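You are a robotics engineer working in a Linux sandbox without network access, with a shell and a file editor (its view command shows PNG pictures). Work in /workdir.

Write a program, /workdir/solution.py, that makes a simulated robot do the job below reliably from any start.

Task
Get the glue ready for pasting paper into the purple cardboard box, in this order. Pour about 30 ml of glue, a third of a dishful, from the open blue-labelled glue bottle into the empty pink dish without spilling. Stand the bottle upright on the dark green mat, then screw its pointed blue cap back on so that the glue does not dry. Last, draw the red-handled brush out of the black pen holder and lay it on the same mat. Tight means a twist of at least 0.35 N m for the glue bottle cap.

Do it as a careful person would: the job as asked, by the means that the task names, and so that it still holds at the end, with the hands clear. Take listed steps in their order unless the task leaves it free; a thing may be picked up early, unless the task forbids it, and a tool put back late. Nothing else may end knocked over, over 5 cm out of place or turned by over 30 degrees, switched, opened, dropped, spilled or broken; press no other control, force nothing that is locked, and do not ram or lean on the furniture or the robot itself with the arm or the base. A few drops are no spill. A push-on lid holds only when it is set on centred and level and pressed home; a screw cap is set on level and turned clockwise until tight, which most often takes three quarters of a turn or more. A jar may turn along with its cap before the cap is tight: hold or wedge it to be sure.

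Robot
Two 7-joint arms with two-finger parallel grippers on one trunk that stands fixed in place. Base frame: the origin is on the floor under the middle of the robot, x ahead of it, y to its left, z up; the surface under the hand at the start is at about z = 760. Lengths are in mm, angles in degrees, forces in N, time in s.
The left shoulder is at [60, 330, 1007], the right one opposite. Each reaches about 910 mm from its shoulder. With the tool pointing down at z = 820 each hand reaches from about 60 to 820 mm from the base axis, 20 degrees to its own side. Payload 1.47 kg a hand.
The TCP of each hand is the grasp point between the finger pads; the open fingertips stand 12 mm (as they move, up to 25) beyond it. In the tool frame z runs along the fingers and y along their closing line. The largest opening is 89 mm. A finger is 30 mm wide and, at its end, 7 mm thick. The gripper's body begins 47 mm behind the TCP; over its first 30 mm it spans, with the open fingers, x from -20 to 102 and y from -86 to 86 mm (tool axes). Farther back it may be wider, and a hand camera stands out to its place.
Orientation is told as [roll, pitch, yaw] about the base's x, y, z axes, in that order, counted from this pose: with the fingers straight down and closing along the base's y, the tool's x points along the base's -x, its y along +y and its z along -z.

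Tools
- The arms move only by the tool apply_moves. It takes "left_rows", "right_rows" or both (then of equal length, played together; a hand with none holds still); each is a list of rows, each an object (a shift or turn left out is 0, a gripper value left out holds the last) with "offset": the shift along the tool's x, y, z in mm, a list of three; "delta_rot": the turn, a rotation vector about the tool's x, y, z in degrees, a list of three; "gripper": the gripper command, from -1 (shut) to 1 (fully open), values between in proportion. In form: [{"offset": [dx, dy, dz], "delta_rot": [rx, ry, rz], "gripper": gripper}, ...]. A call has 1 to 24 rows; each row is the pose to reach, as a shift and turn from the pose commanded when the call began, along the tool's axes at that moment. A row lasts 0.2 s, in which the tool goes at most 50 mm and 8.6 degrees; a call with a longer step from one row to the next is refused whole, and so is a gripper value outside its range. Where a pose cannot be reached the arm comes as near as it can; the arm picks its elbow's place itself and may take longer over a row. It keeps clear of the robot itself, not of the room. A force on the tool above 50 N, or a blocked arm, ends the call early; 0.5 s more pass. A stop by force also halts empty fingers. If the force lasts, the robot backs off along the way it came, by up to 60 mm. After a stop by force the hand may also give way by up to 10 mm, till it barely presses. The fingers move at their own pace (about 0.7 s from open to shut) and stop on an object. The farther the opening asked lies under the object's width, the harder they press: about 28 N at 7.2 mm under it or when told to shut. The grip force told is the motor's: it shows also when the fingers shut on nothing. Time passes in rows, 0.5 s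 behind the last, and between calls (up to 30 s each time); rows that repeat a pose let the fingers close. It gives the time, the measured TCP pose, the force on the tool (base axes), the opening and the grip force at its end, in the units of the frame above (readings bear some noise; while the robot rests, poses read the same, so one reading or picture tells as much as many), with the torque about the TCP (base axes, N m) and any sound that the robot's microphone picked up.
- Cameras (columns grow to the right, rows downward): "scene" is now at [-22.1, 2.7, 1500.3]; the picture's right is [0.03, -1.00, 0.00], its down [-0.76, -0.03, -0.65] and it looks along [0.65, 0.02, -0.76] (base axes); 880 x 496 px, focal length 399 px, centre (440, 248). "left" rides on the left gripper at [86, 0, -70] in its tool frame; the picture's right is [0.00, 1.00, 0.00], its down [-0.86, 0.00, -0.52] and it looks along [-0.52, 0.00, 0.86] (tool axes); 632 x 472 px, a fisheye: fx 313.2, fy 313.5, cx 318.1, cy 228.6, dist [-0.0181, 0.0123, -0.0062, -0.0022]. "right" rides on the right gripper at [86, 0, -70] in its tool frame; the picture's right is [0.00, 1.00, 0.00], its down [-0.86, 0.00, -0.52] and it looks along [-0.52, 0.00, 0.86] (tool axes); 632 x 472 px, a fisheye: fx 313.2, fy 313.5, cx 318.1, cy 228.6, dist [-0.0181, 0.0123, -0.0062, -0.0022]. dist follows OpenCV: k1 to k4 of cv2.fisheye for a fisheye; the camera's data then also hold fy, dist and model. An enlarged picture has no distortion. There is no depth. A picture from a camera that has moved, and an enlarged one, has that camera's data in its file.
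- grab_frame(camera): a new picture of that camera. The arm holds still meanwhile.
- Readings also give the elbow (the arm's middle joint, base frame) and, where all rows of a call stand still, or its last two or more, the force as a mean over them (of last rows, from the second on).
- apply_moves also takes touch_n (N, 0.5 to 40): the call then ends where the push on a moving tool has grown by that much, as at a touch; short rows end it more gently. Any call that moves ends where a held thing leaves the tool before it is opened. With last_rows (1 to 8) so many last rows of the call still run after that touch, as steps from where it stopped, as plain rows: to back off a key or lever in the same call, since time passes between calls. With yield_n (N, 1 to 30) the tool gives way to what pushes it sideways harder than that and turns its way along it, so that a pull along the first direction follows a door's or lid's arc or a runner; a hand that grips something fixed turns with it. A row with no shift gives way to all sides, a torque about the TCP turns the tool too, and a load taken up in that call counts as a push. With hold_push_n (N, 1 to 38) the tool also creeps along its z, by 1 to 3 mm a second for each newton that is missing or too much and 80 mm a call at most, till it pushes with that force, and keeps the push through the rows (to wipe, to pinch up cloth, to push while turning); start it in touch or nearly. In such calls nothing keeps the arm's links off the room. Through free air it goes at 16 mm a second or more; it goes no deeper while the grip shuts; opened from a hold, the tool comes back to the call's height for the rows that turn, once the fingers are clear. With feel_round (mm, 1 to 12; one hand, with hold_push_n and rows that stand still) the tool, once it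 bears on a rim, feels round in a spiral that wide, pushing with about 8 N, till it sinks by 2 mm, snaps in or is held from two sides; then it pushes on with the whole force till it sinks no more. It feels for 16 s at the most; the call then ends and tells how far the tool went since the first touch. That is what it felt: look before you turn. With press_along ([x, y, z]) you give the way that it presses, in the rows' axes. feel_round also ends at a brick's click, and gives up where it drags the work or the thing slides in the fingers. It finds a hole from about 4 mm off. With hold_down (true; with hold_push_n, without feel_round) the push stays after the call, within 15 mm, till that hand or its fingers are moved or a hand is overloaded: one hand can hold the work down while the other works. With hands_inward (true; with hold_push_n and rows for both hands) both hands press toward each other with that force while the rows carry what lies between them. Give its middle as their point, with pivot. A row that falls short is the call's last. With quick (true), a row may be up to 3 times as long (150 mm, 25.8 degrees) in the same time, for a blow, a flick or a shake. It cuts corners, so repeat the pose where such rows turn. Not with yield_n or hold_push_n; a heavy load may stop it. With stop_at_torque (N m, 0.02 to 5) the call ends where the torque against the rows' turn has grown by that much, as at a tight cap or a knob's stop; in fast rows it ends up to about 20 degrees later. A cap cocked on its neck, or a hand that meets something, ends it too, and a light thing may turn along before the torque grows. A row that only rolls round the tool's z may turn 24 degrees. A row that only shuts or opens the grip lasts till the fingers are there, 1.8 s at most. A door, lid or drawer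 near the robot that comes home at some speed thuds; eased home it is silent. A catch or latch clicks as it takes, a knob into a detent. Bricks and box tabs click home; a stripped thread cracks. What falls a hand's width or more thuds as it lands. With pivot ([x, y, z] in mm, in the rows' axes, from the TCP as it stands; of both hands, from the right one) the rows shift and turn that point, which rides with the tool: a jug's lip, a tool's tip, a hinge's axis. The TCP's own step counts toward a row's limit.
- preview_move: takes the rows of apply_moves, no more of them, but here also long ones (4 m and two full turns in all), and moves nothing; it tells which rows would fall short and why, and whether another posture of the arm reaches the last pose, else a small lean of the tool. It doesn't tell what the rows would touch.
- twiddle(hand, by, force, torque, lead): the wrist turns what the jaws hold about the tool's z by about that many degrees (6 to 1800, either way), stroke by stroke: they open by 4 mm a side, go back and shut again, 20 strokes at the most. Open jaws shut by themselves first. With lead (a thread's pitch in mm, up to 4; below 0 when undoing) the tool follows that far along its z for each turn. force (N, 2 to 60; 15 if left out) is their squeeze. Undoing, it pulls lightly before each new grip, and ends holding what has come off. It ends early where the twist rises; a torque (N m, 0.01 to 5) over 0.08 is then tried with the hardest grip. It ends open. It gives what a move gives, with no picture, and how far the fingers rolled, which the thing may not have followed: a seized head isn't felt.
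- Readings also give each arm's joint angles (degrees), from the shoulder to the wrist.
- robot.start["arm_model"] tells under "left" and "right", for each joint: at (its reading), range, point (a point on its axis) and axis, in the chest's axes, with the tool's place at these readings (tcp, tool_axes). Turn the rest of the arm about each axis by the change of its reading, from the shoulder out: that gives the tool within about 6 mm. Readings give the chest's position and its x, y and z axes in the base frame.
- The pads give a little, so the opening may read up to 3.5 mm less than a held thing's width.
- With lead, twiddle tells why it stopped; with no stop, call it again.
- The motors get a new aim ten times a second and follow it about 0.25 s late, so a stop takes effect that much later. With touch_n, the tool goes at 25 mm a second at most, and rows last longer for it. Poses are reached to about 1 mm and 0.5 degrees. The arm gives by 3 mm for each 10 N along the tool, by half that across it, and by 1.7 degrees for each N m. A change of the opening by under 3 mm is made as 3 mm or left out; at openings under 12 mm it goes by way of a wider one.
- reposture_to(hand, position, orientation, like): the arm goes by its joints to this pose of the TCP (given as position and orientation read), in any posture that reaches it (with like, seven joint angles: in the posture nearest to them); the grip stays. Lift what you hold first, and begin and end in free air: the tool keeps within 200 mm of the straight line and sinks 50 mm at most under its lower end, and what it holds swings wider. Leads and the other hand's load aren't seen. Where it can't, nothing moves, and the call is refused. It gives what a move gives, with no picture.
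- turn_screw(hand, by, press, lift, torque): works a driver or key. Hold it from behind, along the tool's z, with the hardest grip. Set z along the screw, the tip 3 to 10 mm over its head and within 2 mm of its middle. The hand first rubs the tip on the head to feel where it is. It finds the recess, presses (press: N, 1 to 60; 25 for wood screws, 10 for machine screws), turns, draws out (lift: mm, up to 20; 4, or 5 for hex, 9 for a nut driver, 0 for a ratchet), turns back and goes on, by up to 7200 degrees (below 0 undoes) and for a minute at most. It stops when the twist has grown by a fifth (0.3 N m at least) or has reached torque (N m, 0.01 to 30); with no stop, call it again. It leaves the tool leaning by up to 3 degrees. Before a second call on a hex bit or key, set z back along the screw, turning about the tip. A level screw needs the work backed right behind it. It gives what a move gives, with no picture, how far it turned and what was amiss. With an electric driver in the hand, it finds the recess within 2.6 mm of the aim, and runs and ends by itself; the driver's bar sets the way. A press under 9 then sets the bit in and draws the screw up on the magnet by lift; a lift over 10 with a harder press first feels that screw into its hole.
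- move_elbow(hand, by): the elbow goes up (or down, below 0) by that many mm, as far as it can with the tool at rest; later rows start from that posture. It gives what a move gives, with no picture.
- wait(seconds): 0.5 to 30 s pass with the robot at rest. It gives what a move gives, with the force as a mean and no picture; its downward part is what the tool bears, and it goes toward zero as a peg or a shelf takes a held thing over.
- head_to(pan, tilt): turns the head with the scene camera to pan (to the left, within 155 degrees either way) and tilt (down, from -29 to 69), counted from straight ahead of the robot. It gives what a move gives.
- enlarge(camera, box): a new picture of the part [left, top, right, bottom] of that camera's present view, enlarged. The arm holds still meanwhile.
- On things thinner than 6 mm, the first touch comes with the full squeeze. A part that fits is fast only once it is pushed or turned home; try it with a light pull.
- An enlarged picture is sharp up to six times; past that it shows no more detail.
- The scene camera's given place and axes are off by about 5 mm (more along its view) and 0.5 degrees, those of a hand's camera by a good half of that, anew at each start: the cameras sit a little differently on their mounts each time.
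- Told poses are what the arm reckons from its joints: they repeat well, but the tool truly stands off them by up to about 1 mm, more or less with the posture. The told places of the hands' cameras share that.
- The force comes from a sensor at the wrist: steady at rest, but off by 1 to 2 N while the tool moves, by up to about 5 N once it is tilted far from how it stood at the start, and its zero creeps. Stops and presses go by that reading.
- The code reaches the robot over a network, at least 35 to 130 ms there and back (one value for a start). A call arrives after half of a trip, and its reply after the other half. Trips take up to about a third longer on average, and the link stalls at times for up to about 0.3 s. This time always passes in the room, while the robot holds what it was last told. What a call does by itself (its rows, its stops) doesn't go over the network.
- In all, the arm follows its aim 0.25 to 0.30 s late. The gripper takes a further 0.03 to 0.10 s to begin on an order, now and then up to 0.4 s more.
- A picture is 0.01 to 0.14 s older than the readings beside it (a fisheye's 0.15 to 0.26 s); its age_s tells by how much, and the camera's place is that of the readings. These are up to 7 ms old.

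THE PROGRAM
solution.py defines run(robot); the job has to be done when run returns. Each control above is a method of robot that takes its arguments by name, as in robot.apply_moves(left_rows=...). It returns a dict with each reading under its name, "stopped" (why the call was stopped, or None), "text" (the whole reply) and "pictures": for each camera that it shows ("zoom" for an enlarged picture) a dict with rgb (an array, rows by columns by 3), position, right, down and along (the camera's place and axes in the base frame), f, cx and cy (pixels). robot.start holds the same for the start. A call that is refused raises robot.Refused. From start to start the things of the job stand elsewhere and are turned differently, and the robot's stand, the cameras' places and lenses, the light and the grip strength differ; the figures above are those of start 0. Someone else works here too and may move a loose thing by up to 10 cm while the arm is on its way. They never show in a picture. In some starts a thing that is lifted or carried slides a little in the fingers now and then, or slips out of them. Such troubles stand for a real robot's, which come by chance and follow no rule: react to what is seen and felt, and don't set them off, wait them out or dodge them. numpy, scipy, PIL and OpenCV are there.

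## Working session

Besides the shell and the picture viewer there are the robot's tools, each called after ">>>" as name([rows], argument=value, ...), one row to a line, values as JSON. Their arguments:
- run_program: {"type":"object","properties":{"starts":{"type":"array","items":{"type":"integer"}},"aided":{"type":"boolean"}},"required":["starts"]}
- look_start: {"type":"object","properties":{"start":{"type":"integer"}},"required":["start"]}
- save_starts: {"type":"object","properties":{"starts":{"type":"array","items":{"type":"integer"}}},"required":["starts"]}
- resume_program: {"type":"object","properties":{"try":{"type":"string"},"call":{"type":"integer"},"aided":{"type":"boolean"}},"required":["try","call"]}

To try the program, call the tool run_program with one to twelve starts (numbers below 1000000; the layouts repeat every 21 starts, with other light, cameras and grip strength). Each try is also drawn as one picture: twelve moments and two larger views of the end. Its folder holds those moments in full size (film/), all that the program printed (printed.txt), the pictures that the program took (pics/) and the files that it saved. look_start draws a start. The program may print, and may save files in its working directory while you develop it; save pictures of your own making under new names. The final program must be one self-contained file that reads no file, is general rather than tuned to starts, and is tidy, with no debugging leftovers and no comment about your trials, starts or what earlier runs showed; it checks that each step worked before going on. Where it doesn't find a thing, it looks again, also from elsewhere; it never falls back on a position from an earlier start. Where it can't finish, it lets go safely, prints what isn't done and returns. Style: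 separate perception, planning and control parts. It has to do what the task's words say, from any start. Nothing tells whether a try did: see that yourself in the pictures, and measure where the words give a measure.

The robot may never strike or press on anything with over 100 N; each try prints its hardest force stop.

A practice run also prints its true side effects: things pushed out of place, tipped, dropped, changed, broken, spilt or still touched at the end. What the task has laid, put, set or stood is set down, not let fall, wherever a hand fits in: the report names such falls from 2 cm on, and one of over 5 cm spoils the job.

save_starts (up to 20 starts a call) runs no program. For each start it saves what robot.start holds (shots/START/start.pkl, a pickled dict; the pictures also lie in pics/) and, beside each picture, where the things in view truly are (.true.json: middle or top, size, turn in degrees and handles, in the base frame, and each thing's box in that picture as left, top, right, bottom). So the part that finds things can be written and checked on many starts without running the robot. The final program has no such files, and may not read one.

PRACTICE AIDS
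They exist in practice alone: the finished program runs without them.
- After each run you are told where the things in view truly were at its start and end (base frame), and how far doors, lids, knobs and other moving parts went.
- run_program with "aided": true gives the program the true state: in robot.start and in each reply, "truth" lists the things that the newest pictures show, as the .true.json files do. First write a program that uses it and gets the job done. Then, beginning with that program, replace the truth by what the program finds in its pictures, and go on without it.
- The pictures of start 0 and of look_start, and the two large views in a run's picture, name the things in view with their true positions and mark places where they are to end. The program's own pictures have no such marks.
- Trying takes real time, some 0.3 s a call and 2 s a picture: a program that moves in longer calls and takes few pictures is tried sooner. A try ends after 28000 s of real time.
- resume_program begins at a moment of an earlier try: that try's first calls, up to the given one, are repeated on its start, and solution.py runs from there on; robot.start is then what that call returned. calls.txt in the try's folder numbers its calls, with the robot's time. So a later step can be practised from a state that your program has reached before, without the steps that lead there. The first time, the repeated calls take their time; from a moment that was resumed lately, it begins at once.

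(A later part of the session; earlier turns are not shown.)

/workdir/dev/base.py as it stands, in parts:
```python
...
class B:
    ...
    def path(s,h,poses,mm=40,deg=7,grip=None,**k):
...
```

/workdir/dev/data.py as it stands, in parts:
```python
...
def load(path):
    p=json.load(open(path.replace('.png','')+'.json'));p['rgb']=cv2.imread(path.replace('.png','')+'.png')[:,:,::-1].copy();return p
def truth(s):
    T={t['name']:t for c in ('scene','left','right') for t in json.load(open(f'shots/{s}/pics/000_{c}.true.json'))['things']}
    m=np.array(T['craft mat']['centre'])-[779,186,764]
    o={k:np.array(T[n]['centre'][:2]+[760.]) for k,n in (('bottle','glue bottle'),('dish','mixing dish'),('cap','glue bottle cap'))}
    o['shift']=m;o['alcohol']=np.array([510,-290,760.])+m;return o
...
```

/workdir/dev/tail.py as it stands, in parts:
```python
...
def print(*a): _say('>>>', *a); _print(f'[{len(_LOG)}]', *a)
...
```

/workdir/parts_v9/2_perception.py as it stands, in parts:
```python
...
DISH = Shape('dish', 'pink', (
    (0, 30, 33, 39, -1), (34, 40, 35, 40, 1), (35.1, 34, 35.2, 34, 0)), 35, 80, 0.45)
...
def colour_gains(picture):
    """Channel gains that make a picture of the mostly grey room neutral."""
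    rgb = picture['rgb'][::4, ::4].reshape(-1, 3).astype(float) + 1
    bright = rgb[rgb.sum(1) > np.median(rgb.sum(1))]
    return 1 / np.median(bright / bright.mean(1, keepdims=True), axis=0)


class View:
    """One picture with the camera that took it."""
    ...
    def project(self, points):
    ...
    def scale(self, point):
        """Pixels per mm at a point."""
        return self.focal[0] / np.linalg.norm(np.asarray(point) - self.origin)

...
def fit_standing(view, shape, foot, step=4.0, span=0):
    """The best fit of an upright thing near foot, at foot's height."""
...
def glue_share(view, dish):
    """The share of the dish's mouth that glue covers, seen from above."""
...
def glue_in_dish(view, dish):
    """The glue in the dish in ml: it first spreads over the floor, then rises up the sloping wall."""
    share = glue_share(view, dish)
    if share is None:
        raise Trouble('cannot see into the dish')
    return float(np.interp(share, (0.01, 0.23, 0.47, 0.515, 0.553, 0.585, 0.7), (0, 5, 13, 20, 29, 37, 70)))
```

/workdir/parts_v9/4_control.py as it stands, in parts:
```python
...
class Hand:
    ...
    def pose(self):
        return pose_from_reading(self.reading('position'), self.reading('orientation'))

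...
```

View /workdir/view/end39.png

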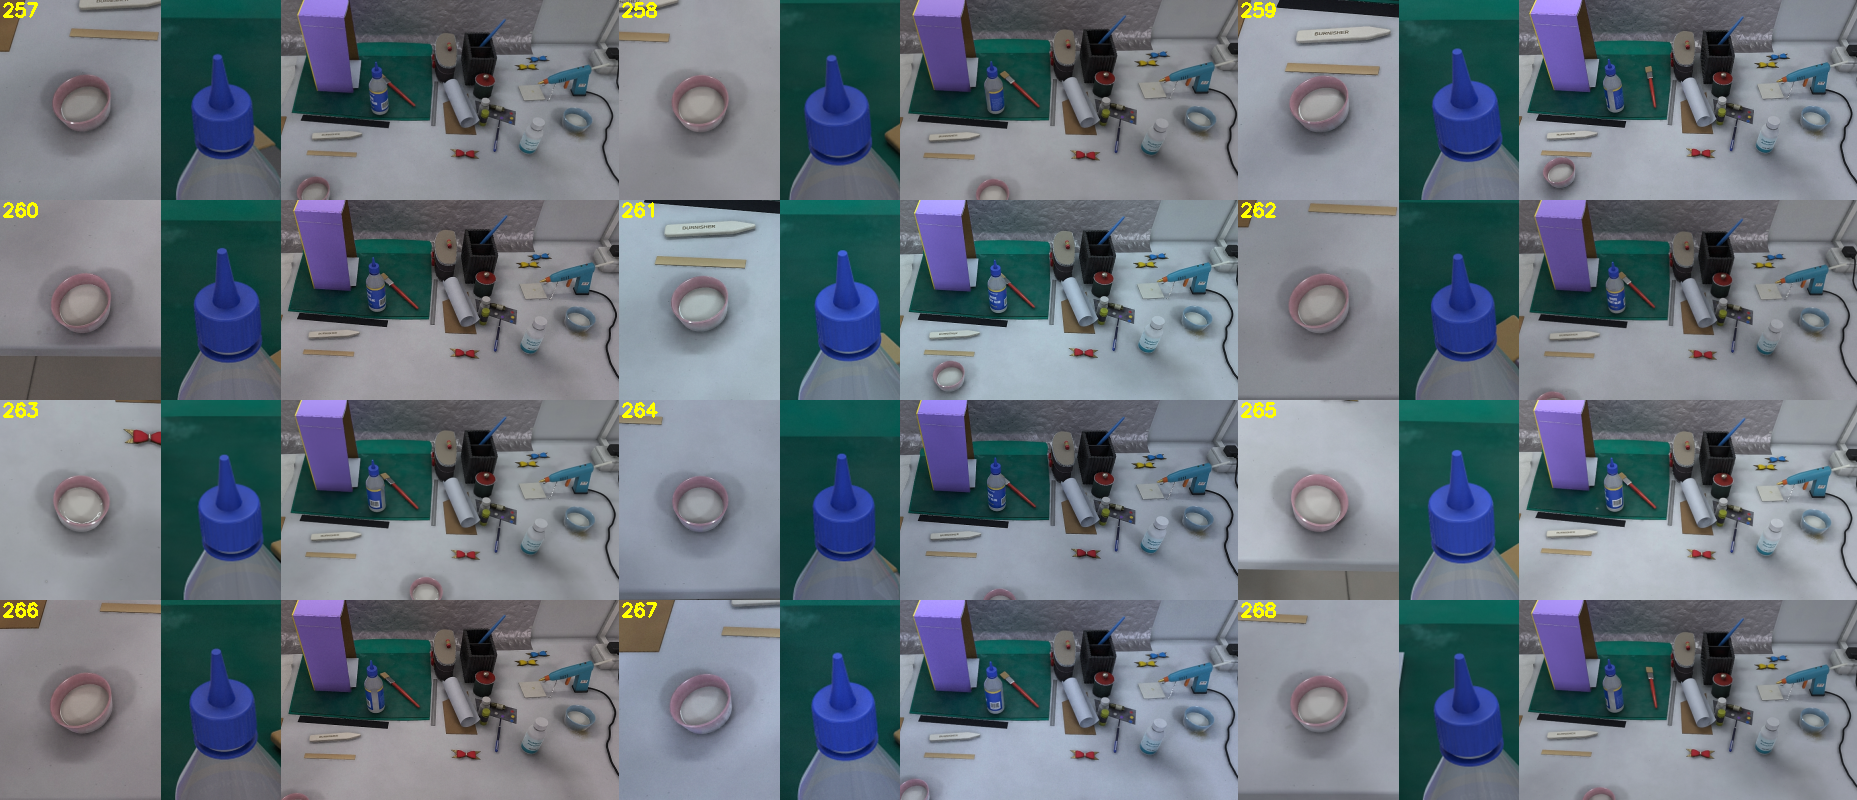

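>>> run_program(starts=[269,270,271,272,273,274,275,276,277,278,279,280])

```text
start 269: the program ran to its end; ended at 351 s after 238 calls; force stops 0; side effects: none; picture: runs/040_start269/film.png
truly, at the start (base frame, mm): glue bottle middle [311.0, -28.0, 834.0], turned 86.0 degrees; mixing dish middle [422.0, 147.0, 777.0], turned 43.0 degrees; craft mat middle [779.0, 186.0, 764.0], turned -90.0 degrees; glue brush middle [816.0, -207.0, 851.0], turned 0.0 degrees; alcohol bottle cap middle [510.0, -290.0, 863.0], turned -100.0 degrees; alcohol bottle middle [510.0, -290.0, 814.0], turned -100.0 degrees; glue bottle cap middle [380.0, -130.0, 781.0], turned -90.0 degrees; lime paint cap middle [604.0, -177.0, 806.0], turned 140.0 degrees; bow middle [489.0, -112.0, 765.0], turned -95.0 degrees; white paint cap middle [632.0, -179.0, 824.0], turned 130.0 degrees; pen middle [559.0, -214.0, 763.0], turned 164.0 degrees; paint bottle middle [604.0, -177.0, 784.0], turned 140.0 degrees; paint bottle middle [632.0, -179.0, 793.0], turned 130.0 degrees; cardboard offcut middle [649.0, -109.0, 761.0], turned -90.0 degrees; plastic palette middle [652.0, -227.0, 761.0], turned -90.0 degrees; glitter glue tube middle [668.0, -216.0, 768.0], turned 71.0 degrees
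truly, at the end (base frame, mm): glue bottle middle [667.0, 136.0, 839.0], turned -170.0 degrees; mixing dish middle [422.0, 147.0, 777.0], turned 43.0 degrees; craft mat middle [779.0, 186.0, 764.0], turned -90.0 degrees; glue brush middle [740.0, 71.0, 771.0], turned -54.0 degrees; cardboard scrap middle [270.0, -450.0, 762.0], turned -65.0 degrees; alcohol bottle cap middle [510.0, -290.0, 863.0], turned -100.0 degrees; alcohol bottle middle [510.0, -290.0, 814.0], turned -100.0 degrees; lid panel middle [544.0, 550.0, 762.0], turned -90.0 degrees; glue gun cord middle [539.0, -612.0, 765.0]
truly, parts that move: glue gun trigger turns from 0 (shut) to 24 (open) degrees: -0 at the start, -0 to -0 on the way, -0 at the end
All steps are done.

start 270: the program ran to its end; ended at 459 s after 295 calls; force stops 0; side effects: none; picture: runs/040_start270/film.png
truly, at the start (base frame, mm): glue bottle middle [311.0, -204.0, 834.0], turned -67.0 degrees; mixing dish middle [411.0, 193.0, 777.0], turned -67.0 degrees; craft mat middle [779.0, 86.0, 764.0], turned -90.0 degrees; glue brush middle [816.0, -307.0, 851.0], turned 0.0 degrees; alcohol bottle cap middle [510.0, -390.0, 863.0], turned -100.0 degrees; stirring stick middle [490.0, 160.0, 761.0], turned -93.0 degrees; burnisher middle [555.0, 153.0, 764.0], turned -86.0 degrees; glue bottle cap middle [380.0, -230.0, 781.0], turned -90.0 degrees; alcohol bottle middle [510.0, -390.0, 814.0], turned -100.0 degrees; foam strip middle [614.0, 137.0, 761.0], turned 84.0 degrees; bow middle [489.0, -212.0, 765.0], turned -95.0 degrees; lime paint cap middle [604.0, -277.0, 806.0], turned 140.0 degrees; white paint cap middle [632.0, -279.0, 824.0], turned 130.0 degrees; pen middle [559.0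, -314.0, 763.0], turned 164.0 degrees; straightedge middle [696.0, -139.0, 761.0], turned 174.0 degrees; paint bottle middle [604.0, -277.0, 784.0], turned 140.0 degrees
truly, at the end (base frame, mm): glue bottle middle [667.0, 40.0, 839.0], turned -15.0 degrees; mixing dish middle [411.0, 193.0, 777.0], turned -67.0 degrees; craft mat middle [779.0, 86.0, 764.0], turned -90.0 degrees; glue brush middle [742.0, -34.0, 771.0], turned -54.0 degrees; alcohol bottle cap middle [510.0, -390.0, 863.0], turned -100.0 degrees; cardboard scrap middle [270.0, -550.0, 762.0], turned -65.0 degrees; alcohol bottle middle [510.0, -390.0, 814.0], turned -100.0 degrees; lid panel middle [544.0, 450.0, 762.0], turned -90.0 degrees
truly, parts that move: glue gun trigger turns from 0 (shut) to 24 (open) degrees: -0 at the start, -0 to -0 on the way, -0 at the end
Trouble: stopped in row 3 (left hand): the held thing left the tool; the commanded pose is now the measured one
All steps are done.

start 271: the program ran to its end; ended at 346 s after 238 calls; force stops 0; side effects: none; picture: runs/040_start271/film.png
truly, at the start (base frame, mm): glue bottle middle [411.0, -95.0, 834.0], turned -112.0 degrees; mixing dish middle [283.0, 154.0, 777.0], turned -179.0 degrees; craft mat middle [779.0, 137.0, 764.0], turned -90.0 degrees; glue brush middle [816.0, -256.0, 851.0], turned 0.0 degrees; alcohol bottle cap middle [510.0, -340.0, 863.0], turned -100.0 degrees; glue bottle cap middle [380.0, -180.0, 781.0], turned -90.0 degrees; bow middle [489.0, -162.0, 765.0], turned -95.0 degrees; stirring stick middle [490.0, 210.0, 761.0], turned -93.0 degrees; alcohol bottle middle [510.0, -340.0, 814.0], turned -100.0 degrees; burnisher middle [555.0, 203.0, 764.0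], turned -86.0 degrees; lime paint cap middle [604.0, -227.0, 806.0], turned 140.0 degrees; white paint cap middle [632.0, -229.0, 824.0], turned 130.0 degrees; pen middle [559.0, -264.0, 763.0], turned 164.0 degrees; paint bottle middle [604.0, -227.0, 784.0], turned 140.0 degrees; foam strip middle [614.0, 187.0, 761.0], turned 84.0 degrees; paint bottle middle [632.0, -229.0, 793.0], turned 130.0 degrees
truly, at the end (base frame, mm): glue bottle middle [667.0, 87.0, 839.0], turned -39.0 degrees; mixing dish middle [283.0, 154.0, 777.0], turned -179.0 degrees; craft mat middle [779.0, 137.0, 764.0], turned -90.0 degrees; glue brush middle [742.0, 24.0, 771.0], turned -54.0 degrees; alcohol bottle cap middle [510.0, -340.0, 863.0], turned -100.0 degrees; cardboard scrap middle [270.0, -500.0, 762.0], turned -65.0 degrees; alcohol bottle middle [510.0, -340.0, 814.0], turned -100.0 degrees; lid panel middle [544.0, 500.0, 762.0], turned -90.0 degrees
truly, parts that move: glue gun trigger turns from 0 (shut) to 24 (open) degrees: -0 at the start, -0 to -0 on the way, -0 at the end
All steps are done.

start 272: the program ran to its end; ended at 409 s after 262 calls; force stops 0; side effects: none; picture: runs/040_start272/film.png
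truly, at the start (base frame, mm): glue bottle middle [433.0, 61.0, 834.0], turned 174.0 degrees; mixing dish middle [329.0, 22.0, 777.0], turned -59.0 degrees; craft mat middle [779.0, 136.0, 764.0], turned -90.0 degrees; glue brush middle [816.0, -257.0, 851.0], turned 0.0 degrees; stirring stick middle [490.0, 210.0, 761.0], turned -93.0 degrees; burnisher middle [555.0, 203.0, 764.0], turned -86.0 degrees; alcohol bottle cap middle [510.0, -340.0, 863.0], turned -100.0 degrees; foam strip middle [614.0, 187.0, 761.0], turned 84.0 degrees; glue bottle cap middle [380.0, -180.0, 781.0], turned -90.0 degrees; alcohol bottle middle [510.0, -340.0, 814.0], turned -100.0 degrees; bow middle [489.0, -162.0, 765.0], turned -95.0 degrees; lime paint cap middle [604.0, -227.0, 806.0], turned 140.0 degrees; white paint cap middle [632.0, -229.0, 824.0], turned 130.0 degrees; pen middle [559.0, -264.0, 763.0], turned 164.0 degrees; paint bottle middle [604.0, -227.0, 784.0], turned 140.0 degrees; cardboard box middle [825.0, 228.0, 896.0], turned 66.0 degrees
truly, at the end (base frame, mm): glue bottle middle [666.0, 85.0, 839.0], turned 150.0 degrees; mixing dish middle [329.0, 22.0, 777.0], turned -59.0 degrees; craft mat middle [779.0, 136.0, 764.0], turned -90.0 degrees; glue brush middle [741.0, 25.0, 771.0], turned -54.0 degrees; alcohol bottle cap middle [510.0, -340.0, 863.0], turned -100.0 degrees; cardboard scrap middle [270.0, -500.0, 762.0], turned -65.0 degrees; alcohol bottle middle [510.0, -340.0, 814.0], turned -100.0 degrees; lid panel middle [544.0, 500.0, 762.0], turned -90.0 degrees
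truly, parts that move: glue gun trigger turns from 0 (shut) to 24 (open) degrees: -0 at the start, -0 to -0 on the way, -0 at the end
All steps are done.

start 273: the program ran to its end; ended at 332 s after 230 calls; force stops 0; side effects: none; picture: runs/040_start273/film.png
truly, at the start (base frame, mm): glue bottle middle [530.0, 39.0, 834.0], turned -81.0 degrees; mixing dish middle [304.0, 167.0, 777.0], turned -107.0 degrees; craft mat middle [779.0, 186.0, 764.0], turned -90.0 degrees; glue brush middle [816.0, -207.0, 851.0], turned 0.0 degrees; alcohol bottle cap middle [510.0, -290.0, 863.0], turned -100.0 degrees; glue bottle cap middle [380.0, -130.0, 781.0], turned -90.0 degrees; alcohol bottle middle [510.0, -290.0, 814.0], turned -100.0 degrees; bow middle [489.0, -112.0, 765.0], turned -95.0 degrees; stirring stick middle [490.0, 260.0, 761.0], turned -93.0 degrees; lime paint cap middle [604.0, -177.0, 806.0], turned 140.0 degrees; white paint cap middle [632.0, -179.0, 824.0], turned 130.0 degrees; burnisher middle [555.0, 253.0, 764.0], turned -86.0 degrees; pen middle [559.0, -214.0, 763.0], turned 164.0 degrees; paint bottle middle [604.0, -177.0, 784.0], turned 140.0 degrees; paint bottle middle [632.0, -179.0, 793.0], turned 130.0 degrees; foam strip middle [614.0, 237.0, 761.0], turned 84.0 degrees
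truly, at the end (base frame, mm): glue bottle middle [667.0, 136.0, 839.0], turned -37.0 degrees; mixing dish middle [304.0, 167.0, 777.0], turned -107.0 degrees; craft mat middle [779.0, 186.0, 764.0], turned -90.0 degrees; glue brush middle [735.0, 73.0, 771.0], turned -53.0 degrees; cardboard scrap middle [270.0, -450.0, 762.0], turned -65.0 degrees; alcohol bottle cap middle [510.0, -290.0, 863.0], turned -100.0 degrees; alcohol bottle middle [510.0, -290.0, 814.0], turned -100.0 degrees; lid panel middle [544.0, 550.0, 762.0], turned -90.0 degrees; glue gun cord middle [539.0, -612.0, 765.0]
truly, parts that move: glue gun trigger turns from 0 (shut) to 24 (open) degrees: -0 at the start, -0 to -0 on the way, -0 at the end
All steps are done.

start 274: the program ran to its end; ended at 395 s after 254 calls; force stops 0; side effects: none; picture: runs/040_start274/film.png
truly, at the start (base frame, mm): glue bottle middle [421.0, 162.0, 834.0], turned -20.0 degrees; mixing dish middle [369.0, 6.0, 777.0], turned -10.0 degrees; craft mat middle [779.0, 186.0, 764.0], turned -90.0 degrees; glue brush middle [816.0, -207.0, 851.0], turned 0.0 degrees; alcohol bottle cap middle [510.0, -290.0, 863.0], turned -100.0 degrees; glue bottle cap middle [380.0, -130.0, 781.0], turned -90.0 degrees; bow middle [489.0, -112.0, 765.0], turned -95.0 degrees; alcohol bottle middle [510.0, -290.0, 814.0], turned -100.0 degrees; stirring stick middle [490.0, 260.0, 761.0], turned -93.0 degrees; lime paint cap middle [604.0, -177.0, 806.0], turned 140.0 degrees; white paint cap middle [632.0, -179.0, 824.0], turned 130.0 degrees; burnisher middle [555.0, 253.0, 764.0], turned -86.0 degrees; pen middle [559.0, -214.0, 763.0], turned 164.0 degrees; paint bottle middle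 [604.0, -177.0, 784.0], turned 140.0 degrees; paint bottle middle [632.0, -179.0, 793.0], turned 130.0 degrees
truly, at the end (base frame, mm): glue bottle middle [665.0, 135.0, 839.0], turned -65.0 degrees; mixing dish middle [369.0, 6.0, 777.0], turned -10.0 degrees; craft mat middle [779.0, 186.0, 764.0], turned -90.0 degrees; glue brush middle [738.0, 68.0, 771.0], turned -54.0 degrees; cardboard scrap middle [270.0, -450.0, 762.0], turned -65.0 degrees; alcohol bottle cap middle [510.0, -290.0, 863.0], turned -100.0 degrees; alcohol bottle middle [510.0, -290.0, 814.0], turned -100.0 degrees; lid panel middle [544.0, 550.0, 762.0], turned -90.0 degrees; glue gun cord middle [539.0, -612.0, 765.0]
truly, parts that move: glue gun trigger turns from 0 (shut) to 24 (open) degrees: -0 at the start, -0 to -0 on the way, -0 at the end
All steps are done.

start 275: the program ran to its end; ended at 435 s after 271 calls; force stops 0; side effects: none; picture: runs/040_start275/film.png
truly, at the start (base frame, mm): glue bottle middle [344.0, -155.0, 834.0], turned 75.0 degrees; mixing dish middle [240.0, 110.0, 777.0], turned 158.0 degrees; craft mat middle [779.0, 86.0, 764.0], turned -90.0 degrees; glue brush middle [816.0, -307.0, 851.0], turned 0.0 degrees; alcohol bottle cap middle [510.0, -390.0, 863.0], turned -100.0 degrees; glue bottle cap middle [380.0, -230.0, 781.0], turned -90.0 degrees; stirring stick middle [490.0, 160.0, 761.0], turned -93.0 degrees; alcohol bottle middle [510.0, -390.0, 814.0], turned -100.0 degrees; burnisher middle [555.0, 153.0, 764.0], turned -86.0 degrees; bow middle [489.0, -212.0, 765.0], turned -95.0 degrees; lime paint cap middle [604.0, -277.0, 806.0], turned 140.0 degrees; foam strip middle [614.0, 137.0, 761.0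], turned 84.0 degrees; white paint cap middle [632.0, -279.0, 824.0], turned 130.0 degrees; pen middle [559.0, -314.0, 763.0], turned 164.0 degrees; paint bottle middle [604.0, -277.0, 784.0], turned 140.0 degrees
truly, at the end (base frame, mm): glue bottle middle [666.0, 37.0, 839.0], turned 134.0 degrees; mixing dish middle [240.0, 110.0, 777.0], turned 158.0 degrees; craft mat middle [779.0, 86.0, 764.0], turned -90.0 degrees; glue brush middle [741.0, -26.0, 771.0], turned -53.0 degrees; alcohol bottle cap middle [510.0, -390.0, 863.0], turned -100.0 degrees; cardboard scrap middle [270.0, -550.0, 762.0], turned -65.0 degrees; alcohol bottle middle [510.0, -390.0, 814.0], turned -100.0 degrees; lid panel middle [544.0, 450.0, 762.0], turned -90.0 degrees
truly, parts that move: glue gun trigger turns from 0 (shut) to 24 (open) degrees: -0 at the start, -0 to -0 on the way, -0 at the end
All steps are done.

start 276: the program ran to its end; ended at 357 s after 243 calls; force stops 0; side effects: none; picture: runs/040_start276/film.png
truly, at the start (base frame, mm): glue bottle middle [298.0, -124.0, 834.0], turned 86.0 degrees; mixing dish middle [338.0, 7.0, 777.0], turned -15.0 degrees; craft mat middle [779.0, 86.0, 764.0], turned -90.0 degrees; glue brush middle [816.0, -307.0, 851.0], turned 0.0 degrees; alcohol bottle cap middle [510.0, -390.0, 863.0], turned -100.0 degrees; glue bottle cap middle [380.0, -230.0, 781.0], turned -90.0 degrees; alcohol bottle middle [510.0, -390.0, 814.0], turned -100.0 degrees; bow middle [489.0, -212.0, 765.0], turned -95.0 degrees; lime paint cap middle [604.0, -277.0, 806.0], turned 140.0 degrees; white paint cap middle [632.0, -279.0, 824.0], turned 130.0 degrees; pen middle [559.0, -314.0, 763.0], turned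 164.0 degrees; paint bottle middle [604.0, -277.0, 784.0], turned 140.0 degrees; paint bottle middle [632.0, -279.0, 793.0], turned 130.0 degrees; cardboard offcut middle [649.0, -209.0, 761.0], turned -90.0 degrees; rolled paper middle [672.0, -210.0, 781.0], its own corners [[756.0, -168.0, 793.0], [755.0, -223.0, 790.0], [595.0, -263.0, 787.0], [601.0, -224.0, 801.0]], 26% lying open; stirring stick middle [490.0, 160.0, 761.0], turned -93.0 degrees
truly, at the end (base frame, mm): glue bottle middle [669.0, 41.0, 839.0], turned 158.0 degrees; mixing dish middle [338.0, 7.0, 777.0], turned -15.0 degrees; craft mat middle [779.0, 86.0, 764.0], turned -90.0 degrees; glue brush middle [738.0, -31.0, 771.0], turned -53.0 degrees; alcohol bottle cap middle [510.0, -390.0, 863.0], turned -100.0 degrees; cardboard scrap middle [270.0, -550.0, 762.0], turned -65.0 degrees; alcohol bottle middle [510.0, -390.0, 814.0], turned -100.0 degrees; lid panel middle [544.0, 450.0, 762.0], turned -90.0 degrees
truly, parts that move: glue gun trigger turns from 0 (shut) to 24 (open) degrees: -0 at the start, -0 to -0 on the way, -0 at the end
All steps are done.

start 277: the program ran to its end; ended at 377 s after 241 calls; force stops 0; side effects: none; picture: runs/040_start277/film.png
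truly, at the start (base frame, mm): glue bottle middle [530.0, 72.0, 834.0], turned 7.0 degrees; mixing dish middle [345.0, 93.0, 777.0], turned 54.0 degrees; craft mat middle [779.0, 186.0, 764.0], turned -90.0 degrees; glue brush middle [816.0, -207.0, 851.0], turned 0.0 degrees; alcohol bottle cap middle [510.0, -290.0, 863.0], turned -100.0 degrees; glue bottle cap middle [380.0, -130.0, 781.0], turned -90.0 degrees; bow middle [489.0, -112.0, 765.0], turned -95.0 degrees; alcohol bottle middle [510.0, -290.0, 814.0], turned -100.0 degrees; lime paint cap middle [604.0, -177.0, 806.0], turned 140.0 degrees; white paint cap middle [632.0, -179.0, 824.0], turned 130.0 degrees; stirring stick middle [490.0, 260.0, 761.0], turned -93.0 degrees; paint bottle middle [604.0, -177.0, 784.0], turned 140.0 degrees; pen middle [559.0, -214.0, 763.0], turned 164.0 degrees; paint bottle middle [632.0, -179.0, 793.0], turned 130.0 degrees; burnisher middle [555.0, 253.0, 764.0], turned -86.0 degrees; foam strip middle [614.0, 237.0, 761.0], turned 84.0 degrees
truly, at the end (base frame, mm): glue bottle middle [664.0, 134.0, 839.0], turned 5.0 degrees; mixing dish middle [345.0, 93.0, 777.0], turned 54.0 degrees; craft mat middle [779.0, 186.0, 764.0], turned -90.0 degrees; glue brush middle [739.0, 76.0, 771.0], turned -54.0 degrees; cardboard scrap middle [270.0, -450.0, 762.0], turned -65.0 degrees; alcohol bottle cap middle [510.0, -290.0, 863.0], turned -100.0 degrees; alcohol bottle middle [510.0, -290.0, 814.0], turned -100.0 degrees; lid panel middle [544.0, 550.0, 762.0], turned -90.0 degrees; glue gun cord middle [539.0, -612.0, 765.0]
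truly, parts that move: glue gun trigger turns from 0 (shut) to 24 (open) degrees: -0 at the start, -0 to -0 on the way, -0 at the end
All steps are done.

start 278: the program ran to its end; ended at 375 s after 242 calls; force stops 0; side effects: none; picture: runs/040_start278/film.png
truly, at the start (base frame, mm): glue bottle middle [459.0, 71.0, 834.0], turned -128.0 degrees; mixing dish middle [402.0, 230.0, 777.0], turned -3.0 degrees; craft mat middle [829.0, 136.0, 764.0], turned -90.0 degrees; glue brush middle [866.0, -257.0, 851.0], turned 0.0 degrees; glue bottle cap middle [430.0, -180.0, 781.0], turned -90.0 degrees; alcohol bottle cap middle [560.0, -340.0, 863.0], turned -100.0 degrees; bow middle [539.0, -162.0, 765.0], turned -95.0 degrees; alcohol bottle middle [560.0, -340.0, 814.0], turned -100.0 degrees; lime paint cap middle [654.0, -227.0, 806.0], turned 140.0 degrees; stirring stick middle [540.0, 210.0, 761.0], turned -93.0 degrees; white paint cap middle [682.0, -229.0, 824.0], turned 130.0 degrees; pen middle [609.0, -264.0, 763.0], turned 164.0 degrees; paint bottle middle [654.0, -227.0, 784.0], turned 140.0 degrees; burnisher middle [605.0, 203.0, 764.0], turned -86.0 degrees; paint bottle middle [682.0, -229.0, 793.0], turned 130.0 degrees; cardboard offcut middle [699.0, -159.0, 761.0], turned -90.0 degrees
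truly, at the end (base frame, mm): glue bottle middle [715.0, 83.0, 839.0], turned -145.0 degrees; mixing dish middle [402.0, 230.0, 777.0], turned -3.0 degrees; craft mat middle [829.0, 136.0, 764.0], turned -90.0 degrees; glue brush middle [792.0, 31.0, 771.0], turned -53.0 degrees; cardboard scrap middle [320.0, -500.0, 762.0], turned -65.0 degrees; alcohol bottle cap middle [560.0, -340.0, 863.0], turned -100.0 degrees; alcohol bottle middle [560.0, -340.0, 814.0], turned -100.0 degrees
truly, parts that move: glue gun trigger turns from 0 (shut) to 24 (open) degrees: -0 at the start, -0 to -0 on the way, -0 at the end
All steps are done.

start 279: the program ran to its end; ended at 380 s after 249 calls; force stops 0; side effects: none; picture: runs/040_start279/film.png
truly, at the start (base frame, mm): glue bottle middle [291.0, -107.0, 834.0], turned -26.0 degrees; mixing dish middle [358.0, 81.0, 777.0], turned -120.0 degrees; craft mat middle [779.0, 136.0, 764.0], turned -90.0 degrees; glue brush middle [816.0, -257.0, 851.0], turned 0.0 degrees; alcohol bottle cap middle [510.0, -340.0, 863.0], turned -100.0 degrees; glue bottle cap middle [380.0, -180.0, 781.0], turned -90.0 degrees; alcohol bottle middle [510.0, -340.0, 814.0], turned -100.0 degrees; bow middle [489.0, -162.0, 765.0], turned -95.0 degrees; lime paint cap middle [604.0, -227.0, 806.0], turned 140.0 degrees; white paint cap middle [632.0, -229.0, 824.0], turned 130.0 degrees; pen middle [559.0, -264.0, 763.0], turned 164.0 degrees; stirring stick middle [490.0, 210.0, 761.0], turned -93.0 degrees; paint bottle middle [604.0, -227.0, 784.0], turned 140.0 degrees; paint bottle middle [632.0, -229.0, 793.0], turned 130.0 degrees; burnisher middle [555.0, 203.0, 764.0], turned -86.0 degrees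; foam strip middle [614.0, 187.0, 761.0], turned 84.0 degrees
truly, at the end (base frame, mm): glue bottle middle [668.0, 85.0, 839.0], turned 63.0 degrees; mixing dish middle [358.0, 81.0, 777.0], turned -120.0 degrees; craft mat middle [779.0, 136.0, 764.0], turned -90.0 degrees; glue brush middle [740.0, 22.0, 771.0], turned -53.0 degrees; alcohol bottle cap middle [510.0, -340.0, 863.0], turned -100.0 degrees; cardboard scrap middle [270.0, -500.0, 762.0], turned -65.0 degrees; alcohol bottle middle [510.0, -340.0, 814.0], turned -100.0 degrees; lid panel middle [544.0, 500.0, 762.0], turned -90.0 degrees
truly, parts that move: glue gun trigger turns from 0 (shut) to 24 (open) degrees: -0 at the start, -0 to -0 on the way, -0 at the end
All steps are done.

start 280: the program ran to its end; ended at 377 s after 241 calls; force stops 0; side effects: none; picture: runs/040_start280/film.png
truly, at the start (base frame, mm): glue bottle middle [560.0, 40.0, 834.0], turned 33.0 degrees; mixing dish middle [463.0, 258.0, 777.0], turned 64.0 degrees; craft mat middle [829.0, 186.0, 764.0], turned -90.0 degrees; glue brush middle [866.0, -207.0, 851.0], turned 0.0 degrees; glue bottle cap middle [430.0, -130.0, 781.0], turned -90.0 degrees; stirring stick middle [540.0, 260.0, 761.0], turned -93.0 degrees; alcohol bottle cap middle [560.0, -290.0, 863.0], turned -100.0 degrees; burnisher middle [605.0, 253.0, 764.0], turned -86.0 degrees; bow middle [539.0, -112.0, 765.0], turned -95.0 degrees; alcohol bottle middle [560.0, -290.0, 814.0], turned -100.0 degrees; foam strip middle [664.0, 237.0, 761.0], turned 84.0 degrees; lime paint cap middle [654.0, -177.0, 806.0], turned 140.0 degrees; white paint cap middle [682.0, -179.0, 824.0], turned 130.0 degrees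; pen middle [609.0, -214.0, 763.0], turned 164.0 degrees; paint bottle middle [654.0, -177.0, 784.0], turned 140.0 degrees; paint bottle middle [682.0, -179.0, 793.0], turned 130.0 degrees
truly, at the end (base frame, mm): glue bottle middle [715.0, 134.0, 839.0], turned 47.0 degrees; mixing dish middle [463.0, 258.0, 777.0], turned 64.0 degrees; craft mat middle [829.0, 186.0, 764.0], turned -90.0 degrees; glue brush middle [810.0, 30.0, 771.0], turned -83.0 degrees; cardboard scrap middle [320.0, -450.0, 762.0], turned -65.0 degrees; alcohol bottle cap middle [560.0, -290.0, 863.0], turned -100.0 degrees; alcohol bottle middle [560.0, -290.0, 814.0], turned -100.0 degrees
truly, parts that move: glue gun trigger turns from 0 (shut) to 24 (open) degrees: -0 at the start, -0 to -0 on the way, -0 at the end
All steps are done.
```

```bash
cd /workdir && python3 dev/verify.py 040 && cp view/a.png view/end40.png; for r in 039_start257 039_start258 039_start263 040_start270; do echo $r; sed -n 26,48p runs/$r/calls.txt | awk '{printf "%s:%s ",$1,$4}'; echo; done
```

```text
269 pool z [15.8, 15.9, 15.8] -> 31 ml
270 pool z [14.9, 14.9, 15.0] -> 28 ml
271 pool z [15.3, 15.1, 15.1] -> 29 ml
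272 pool z [14.8, 14.8, 14.9] -> 28 ml
273 pool z [14.0, 14.2, 13.8] -> 25 ml
274 pool z [16.0, 15.8, 16.1] -> 32 ml
275 pool z [16.9, 16.6, 16.8] -> 34 ml
276 pool z [16.3, 16.2, 16.4] -> 32 ml
277 pool z [16.1, 16.1, 16.1] -> 32 ml
278 pool z [16.2, 16.2, 16.3] -> 32 ml
279 pool z [17.4, 17.4, 17.3] -> 36 ml
280 pool z [17.0, 17.0, 16.9] -> 35 ml
039_start257
26:grab_frame 27:apply_moves 28:wait 29:apply_moves 30:wait 31:grab_frame 32:apply_moves 33:apply_moves 34:apply_moves 35:apply_moves 36:apply_moves 37:reposture_to 38:head_to 39:wait 40:grab_frame 41:enlarge 42:enlarge 43:enlarge 44:apply_moves 45:reposture_to 46:wait 47:grab_frame 48:enlarge 
039_start258
26:grab_frame 27:apply_moves 28:wait 29:apply_moves 30:wait 31:grab_frame 32:apply_moves 33:wait 34:wait 35:grab_frame 36:apply_moves 37:apply_moves 38:apply_moves 39:apply_moves 40:reposture_to 41:head_to 42:wait 43:grab_frame 44:enlarge 45:enlarge 46:enlarge 47:apply_moves 48:reposture_to 
039_start263
26:wait 27:grab_frame 28:enlarge 29:apply_moves 30:wait 31:grab_frame 32:apply_moves 33:wait 34:apply_moves 35:wait 36:grab_frame 37:apply_moves 38:apply_moves 39:apply_moves 40:apply_moves 41:apply_moves 42:reposture_to 43:head_to 44:wait 45:grab_frame 46:enlarge 47:enlarge 48:enlarge 
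040_start270
26:wait 27:grab_frame 28:enlarge 29:reposture_to 30:wait 31:grab_frame 32:enlarge 33:reposture_to 34:apply_moves 35:reposture_to 36:wait 37:grab_frame 38:enlarge 39:apply_moves 40:wait 41:grab_frame 42:apply_moves 43:wait 44:apply_moves 45:wait 46:grab_frame 47:apply_moves 48:apply_moves 
```

View /workdir/view/end40.png

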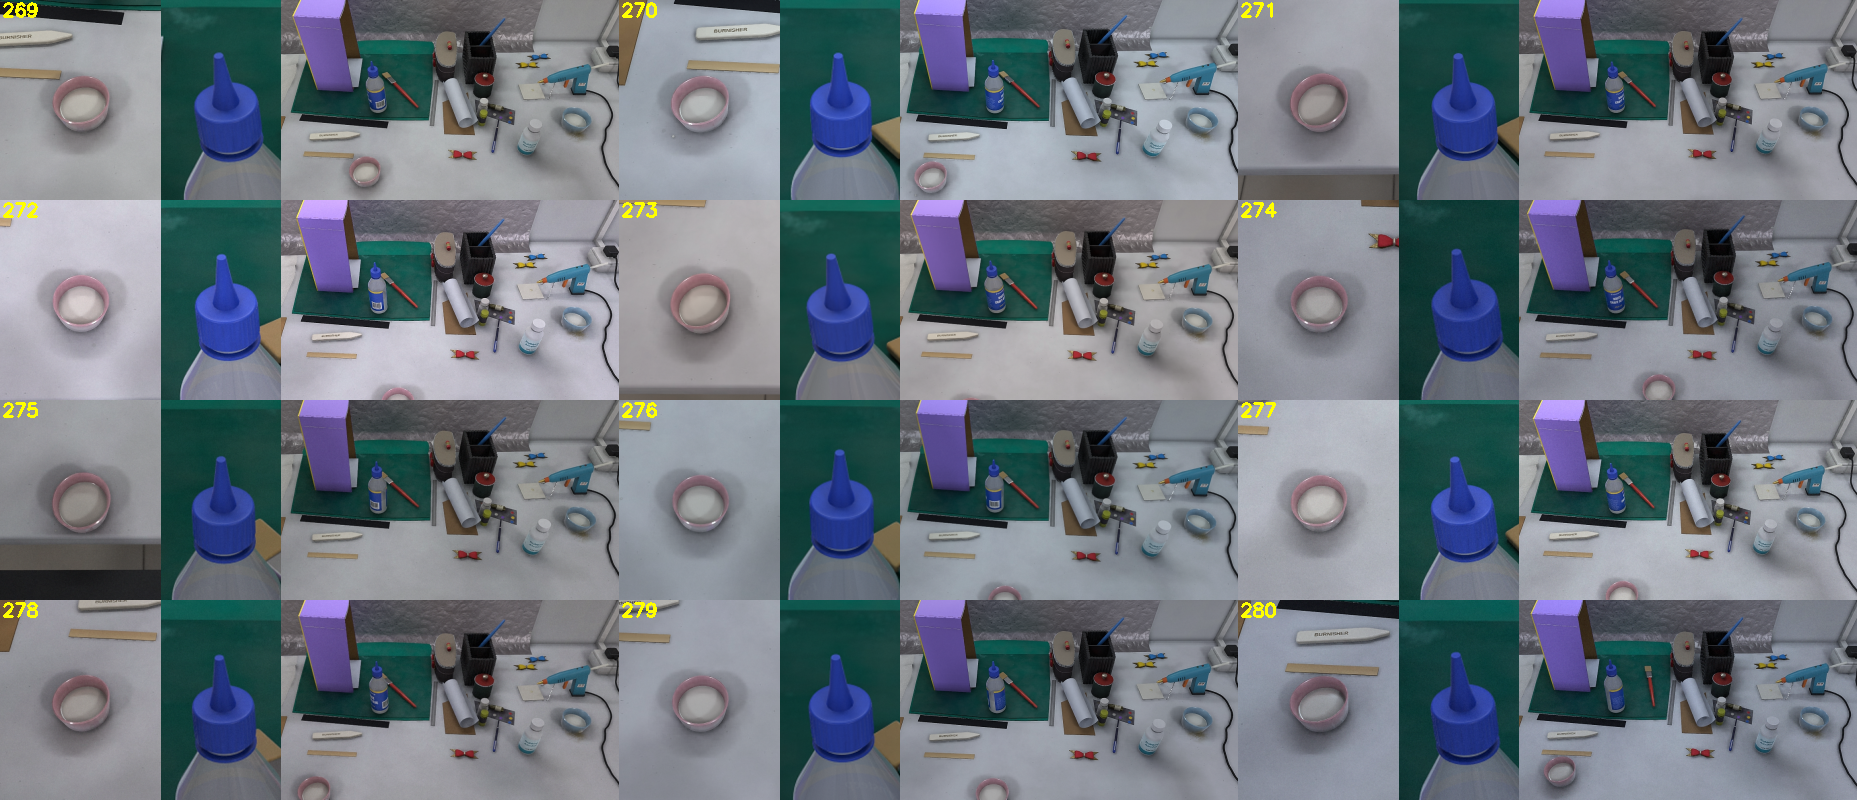

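```bash
cd /workdir && cat dev/level.py | head -50; cat > dev/seq.py <<'E'
import sys;sys.path.insert(0,'dev');from level import *
for d in sorted(sum([glob.glob(f'runs/{a}*') for a in sys.argv[1:]],[]),key=lambda r:int(r.split('start')[1])):
    s=int(d.split('start')[1]);T=data.truth(s%21);out=[]
    P=sorted(glob.glob(d+'/pics/*_zoom.png'),key=lambda p:int(p.split('/')[-1].split('_')[0]))
    G={h:colour_gains(data.load(d+f'/pics/000_{h}')) for h in('left','right')};cam='left'
    for p in sorted(glob.glob(d+'/pics/*.png'),key=lambda p:int(p.split('/')[-1].split('_')[0])):
        k=p[:-4].split('_')[-1]
        if k in G: cam=k
        if k!='zoom': continue
        j=json.load(open(p[:-4]+'.json'))
        if j['position'][2]>1200: continue
        j['rgb']=np.zeros((472,632,3),np.uint8);v=View(j,np.ones(3));c=T['dish']+35*Z
        if np.abs(v.project(c)-v.size/2).max()<60 and 100<472/v.scale(c)<135:
            v=View(data.load(p),G[cam])
            f=fit_standing(v,DISH,T['dish']).pose[:3,3]
            try: out.append(round(glue_in_dish(v,f),1))
            except Trouble: out.append(None)
    print(s,out,flush=True)
E
python3 dev/seq.py 039 040
```

```text
"""level.py RUN.. : pool radius / height in the head's zoom of the dish (dev check of the glue amount)"""
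import sys,re,glob,json,pickle
sys.path.insert(0,'dev');import data,pic
exec(''.join(open(f).read() for f in sorted(glob.glob('parts/[123]*.py'))))
from scipy.optimize import least_squares
def edges(view,field,centre,z,r0,r1,sign,angles):
    out=[]
    rs=np.arange(r0,r1,.1)
    for a in angles:
        P=centre+np.outer(rs,[np.cos(a),np.sin(a),0])+z*Z;px=np.float32(view.project(P))
        v=cv2.remap(np.float32(field),px[None],None,cv2.INTER_LINEAR)[0]
        g=np.convolve(np.gradient(v),np.hanning(15),'same')*sign;g[:8]=g[-8:]=0
        out.append(px[np.argmax(g)])
    return np.array(out)
def fit(view,px,centre):
    f=lambda p:np.linalg.norm(view.at_height(px,TABLE+p[1])[:,:2]-centre[:2],axis=1)-p[0]
    s=least_squares(f,[32,15],loss='soft_l1',f_scale=.3);return s.x,np.median(np.abs(s.fun))
def measure(path,foot,empty=False):
    p=data.load(path);scene=data.load(path.rsplit('/',1)[0]+'/'+sorted(x for x in __import__('os').listdir(path.rsplit('/',1)[0]) if 'scene.png' in x)[0])
    v=View(p,colour_gains(scene));c=fit_standing(v,DISH,foot,4,4).pose[:3,3]
    away=np.arctan2(*(c-v.origin)[1::-1]);A=away+np.radians(np.arange(-100,101,4))
    px=edges(v,v.redness,c,35,35,45,-1,A)
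    s=least_squares(lambda q:np.linalg.norm(v.at_height(px,TABLE+35)[:,:2]-q[:2],axis=1)-q[2],[*c[:2],40],loss='soft_l1',f_scale=.3)
    c=np.append(s.x[:2],TABLE);A=away+np.radians(np.arange(-115,116,4));z=3 if empty else 15
    for _ in range(2):
        px=edges(v,np.log(v.rgb.sum(2)) if empty else v.redness,c,z,25,36,1,A);(r,z),e=fit(v,px,c)
    return s.x[2],r,z,e
if __name__=='__main__':
  for run in sys.argv[1:]:
    for d in sorted(glob.glob(f'runs/{run}*'),key=lambda r:int(r.split('start')[1])):
        L=open(d+'/dev.txt').read();m=re.findall(r'\[(\d+)\] find scene dish \[(.*?)\]',L);g=re.findall(r'glue_in_dish (\S+) share (\S+)',L)
        o=d[5:]+f' est {g[-1][0]} share {g[-1][1]}'
        for k in (0,1,-1):
            o+=' | rim %.1f r %.1f z %.1f (%.2f)'%measure(pic.near(d[5:],int(m[k][0])),np.array(m[k][1].split(),float),k==0)
        print(o)
257 []
258 []
259 []
260 []
261 []
262 []
263 []
264 []
265 []
266 []
267 []
268 []
269 []
270 []
271 []
272 []
273 []
274 []
275 []
276 []
277 []
278 []
279 []
280 []
```

```bash
cd /workdir && ls runs/040_start273/pics | grep png | sed -n 10,40p | tr '\n' ' '; cat runs/040_start273/pics/05?_zoom.json | head -c 900; echo; sed -n 36,60p runs/040_start273/calls.txt | awk '{printf "%s:%s ",$1,$4}'
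```

```text
019_zoom.png 020_zoom.png 025_left.png 026_zoom.png 030_left.png 036_left.png 041_left.png 043_left.png 048_left.png 050_left.png 051_zoom.png 063_left.png 065_left.png 066_zoom.png 078_left.png 080_left.png 081_zoom.png 092_left.png 094_left.png 095_zoom.png 099_left.png 102_left.png 106_left.png 115_scene.png 116_zoom.png 117_zoom.png 118_zoom.png 121_scene.png 122_zoom.png 123_zoom.png 124_zoom.png {"position": [321.2, 172.0, 968.1], "right": [-0.7753, 0.0596, 0.6288], "down": [0.1682, 0.9791, 0.1147], "along": [-0.6088, 0.1946, -0.7691], "f": 441.1, "cx": 741.4, "cy": 455.5, "age_s": 0.183}
36:wait 37:grab_frame 38:apply_moves 39:apply_moves 40:wait 41:grab_frame 42:wait 43:grab_frame 44:enlarge 45:apply_moves 46:wait 47:apply_moves 48:wait 49:apply_moves 50:wait 51:wait 52:grab_frame 53:wait 54:grab_frame 55:enlarge 56:apply_moves 57:wait 58:apply_moves 59:wait 60:apply_moves 
```

```bash
cd /workdir && sed -i 's/if np.abs(v.project(c)-v.size\/2).max()<60 and 100<472\/v.scale(c)<135:/if np.abs(v.project(c)-v.size\/2).max()<90 and np.linalg.norm(v.origin-c)<230:/' dev/seq.py && python3 dev/seq.py 039 040
```

```text
257 []
258 []
259 []
260 []
261 []
262 []
263 []
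264 []
265 []
266 []
267 []
268 []
269 []
270 []
271 []
272 []
273 []
274 []
275 []
276 []
277 []
278 []
279 []
280 []
```

```bash
cd /workdir && python3 - <<'E'
import sys;sys.path.insert(0,'dev');from level import *
T=data.truth(273%21);print(T)
for n in (51,66,81,95):
    p=data.load(f'runs/040_start273/pics/{n:03d}_zoom');v=View(p,colour_gains(data.load('runs/040_start273/pics/000_left')));c=T['dish']+35*Z
    print(v.size,v.project(c),np.linalg.norm(v.origin-c),glue_share(v,T['dish']))
E
```

```text
{'bottle': array([530.,  39., 760.]), 'dish': array([304., 167., 760.]), 'cap': array([ 380., -130.,  760.]), 'shift': array([0., 0., 0.]), 'alcohol': array([ 510., -290.,  760.])}
[632 632] [444.60126102 369.51018312] 174.02427991518886 0.0
[632 632] [436.18062548 370.4685548 ] 175.35267320460213 0.1767225767775294
[632 632] [438.71582142 373.2417291 ] 174.9969714023646 0.4812046027506677
[632 632] [437.19471224 370.3555557 ] 175.71528106570582 0.5452091430571003
```

```bash
cd /workdir && sed -i 's/if np.abs(v.project(c)-v.size\/2).max()<90 and/if np.abs(v.project(c)-316).max()<200 and abs(v.origin[2]-970)<40 and/' dev/seq.py && python3 dev/seq.py 039 040
```

```text
257 [0.0, 1.3, 12.8, 22.5, 28.6]
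258 [0.0, 4.4, 12.8, 27.1]
259 [0.0, 7.3, 13.0, 19.7, 25.5, 31.2]
260 [0.0, 0.0, 0.1, 12.2, 15.9, 26.2, 30.9]
261 [0.0, 7.5, 15.4, 32.3]
262 [0.0, 0.9, 3.6, 15.7, 29.5]
263 [0.0, 8.6, 18.5, 21.8, 20.9, 21.2, 29.2]
264 [0.0, 3.5, 8.3, 18.7, 21.4, 19.7, 19.6, 30.7]
265 [0.0, 0.8, 8.5, 18.7, 27.5]
266 [0.0, 1.3, 8.0, 19.7, 30.0]
267 [0.0, 3.0, 10.9, 18.1, 27.6]
268 [0.0, 3.9, 18.8, 29.0]
269 [0.0, 2.4, 12.3, 20.1, 32.0]
270 [0.0, 0.9, 8.8, 16.4, 28.6]
271 [0.0, 2.4, 12.7, 19.7, 29.2]
272 [0.0, 4.8, 11.9, 15.2, 20.4, 21.1, 29.6]
273 [0.0, 3.8, 14.8, 27.1]
274 [0.0, 0.0, 2.3, 14.5, 22.0, 32.3]
275 [0.0, 13.4, 16.5, 18.6, 18.6, 21.2, 23.5, 33.7]
276 [0.0, 3.3, 9.4, 18.6, 32.6]
277 [0.0, 2.4, 11.9, 19.8, 33.1]
278 [0.0, 6.3, 19.4, 18.6, 30.5]
279 [0.0, 3.4, 12.9, 16.3, 22.7, 36.3]
280 [0.0, 7.7, 15.3, 25.8, 32.2]
```

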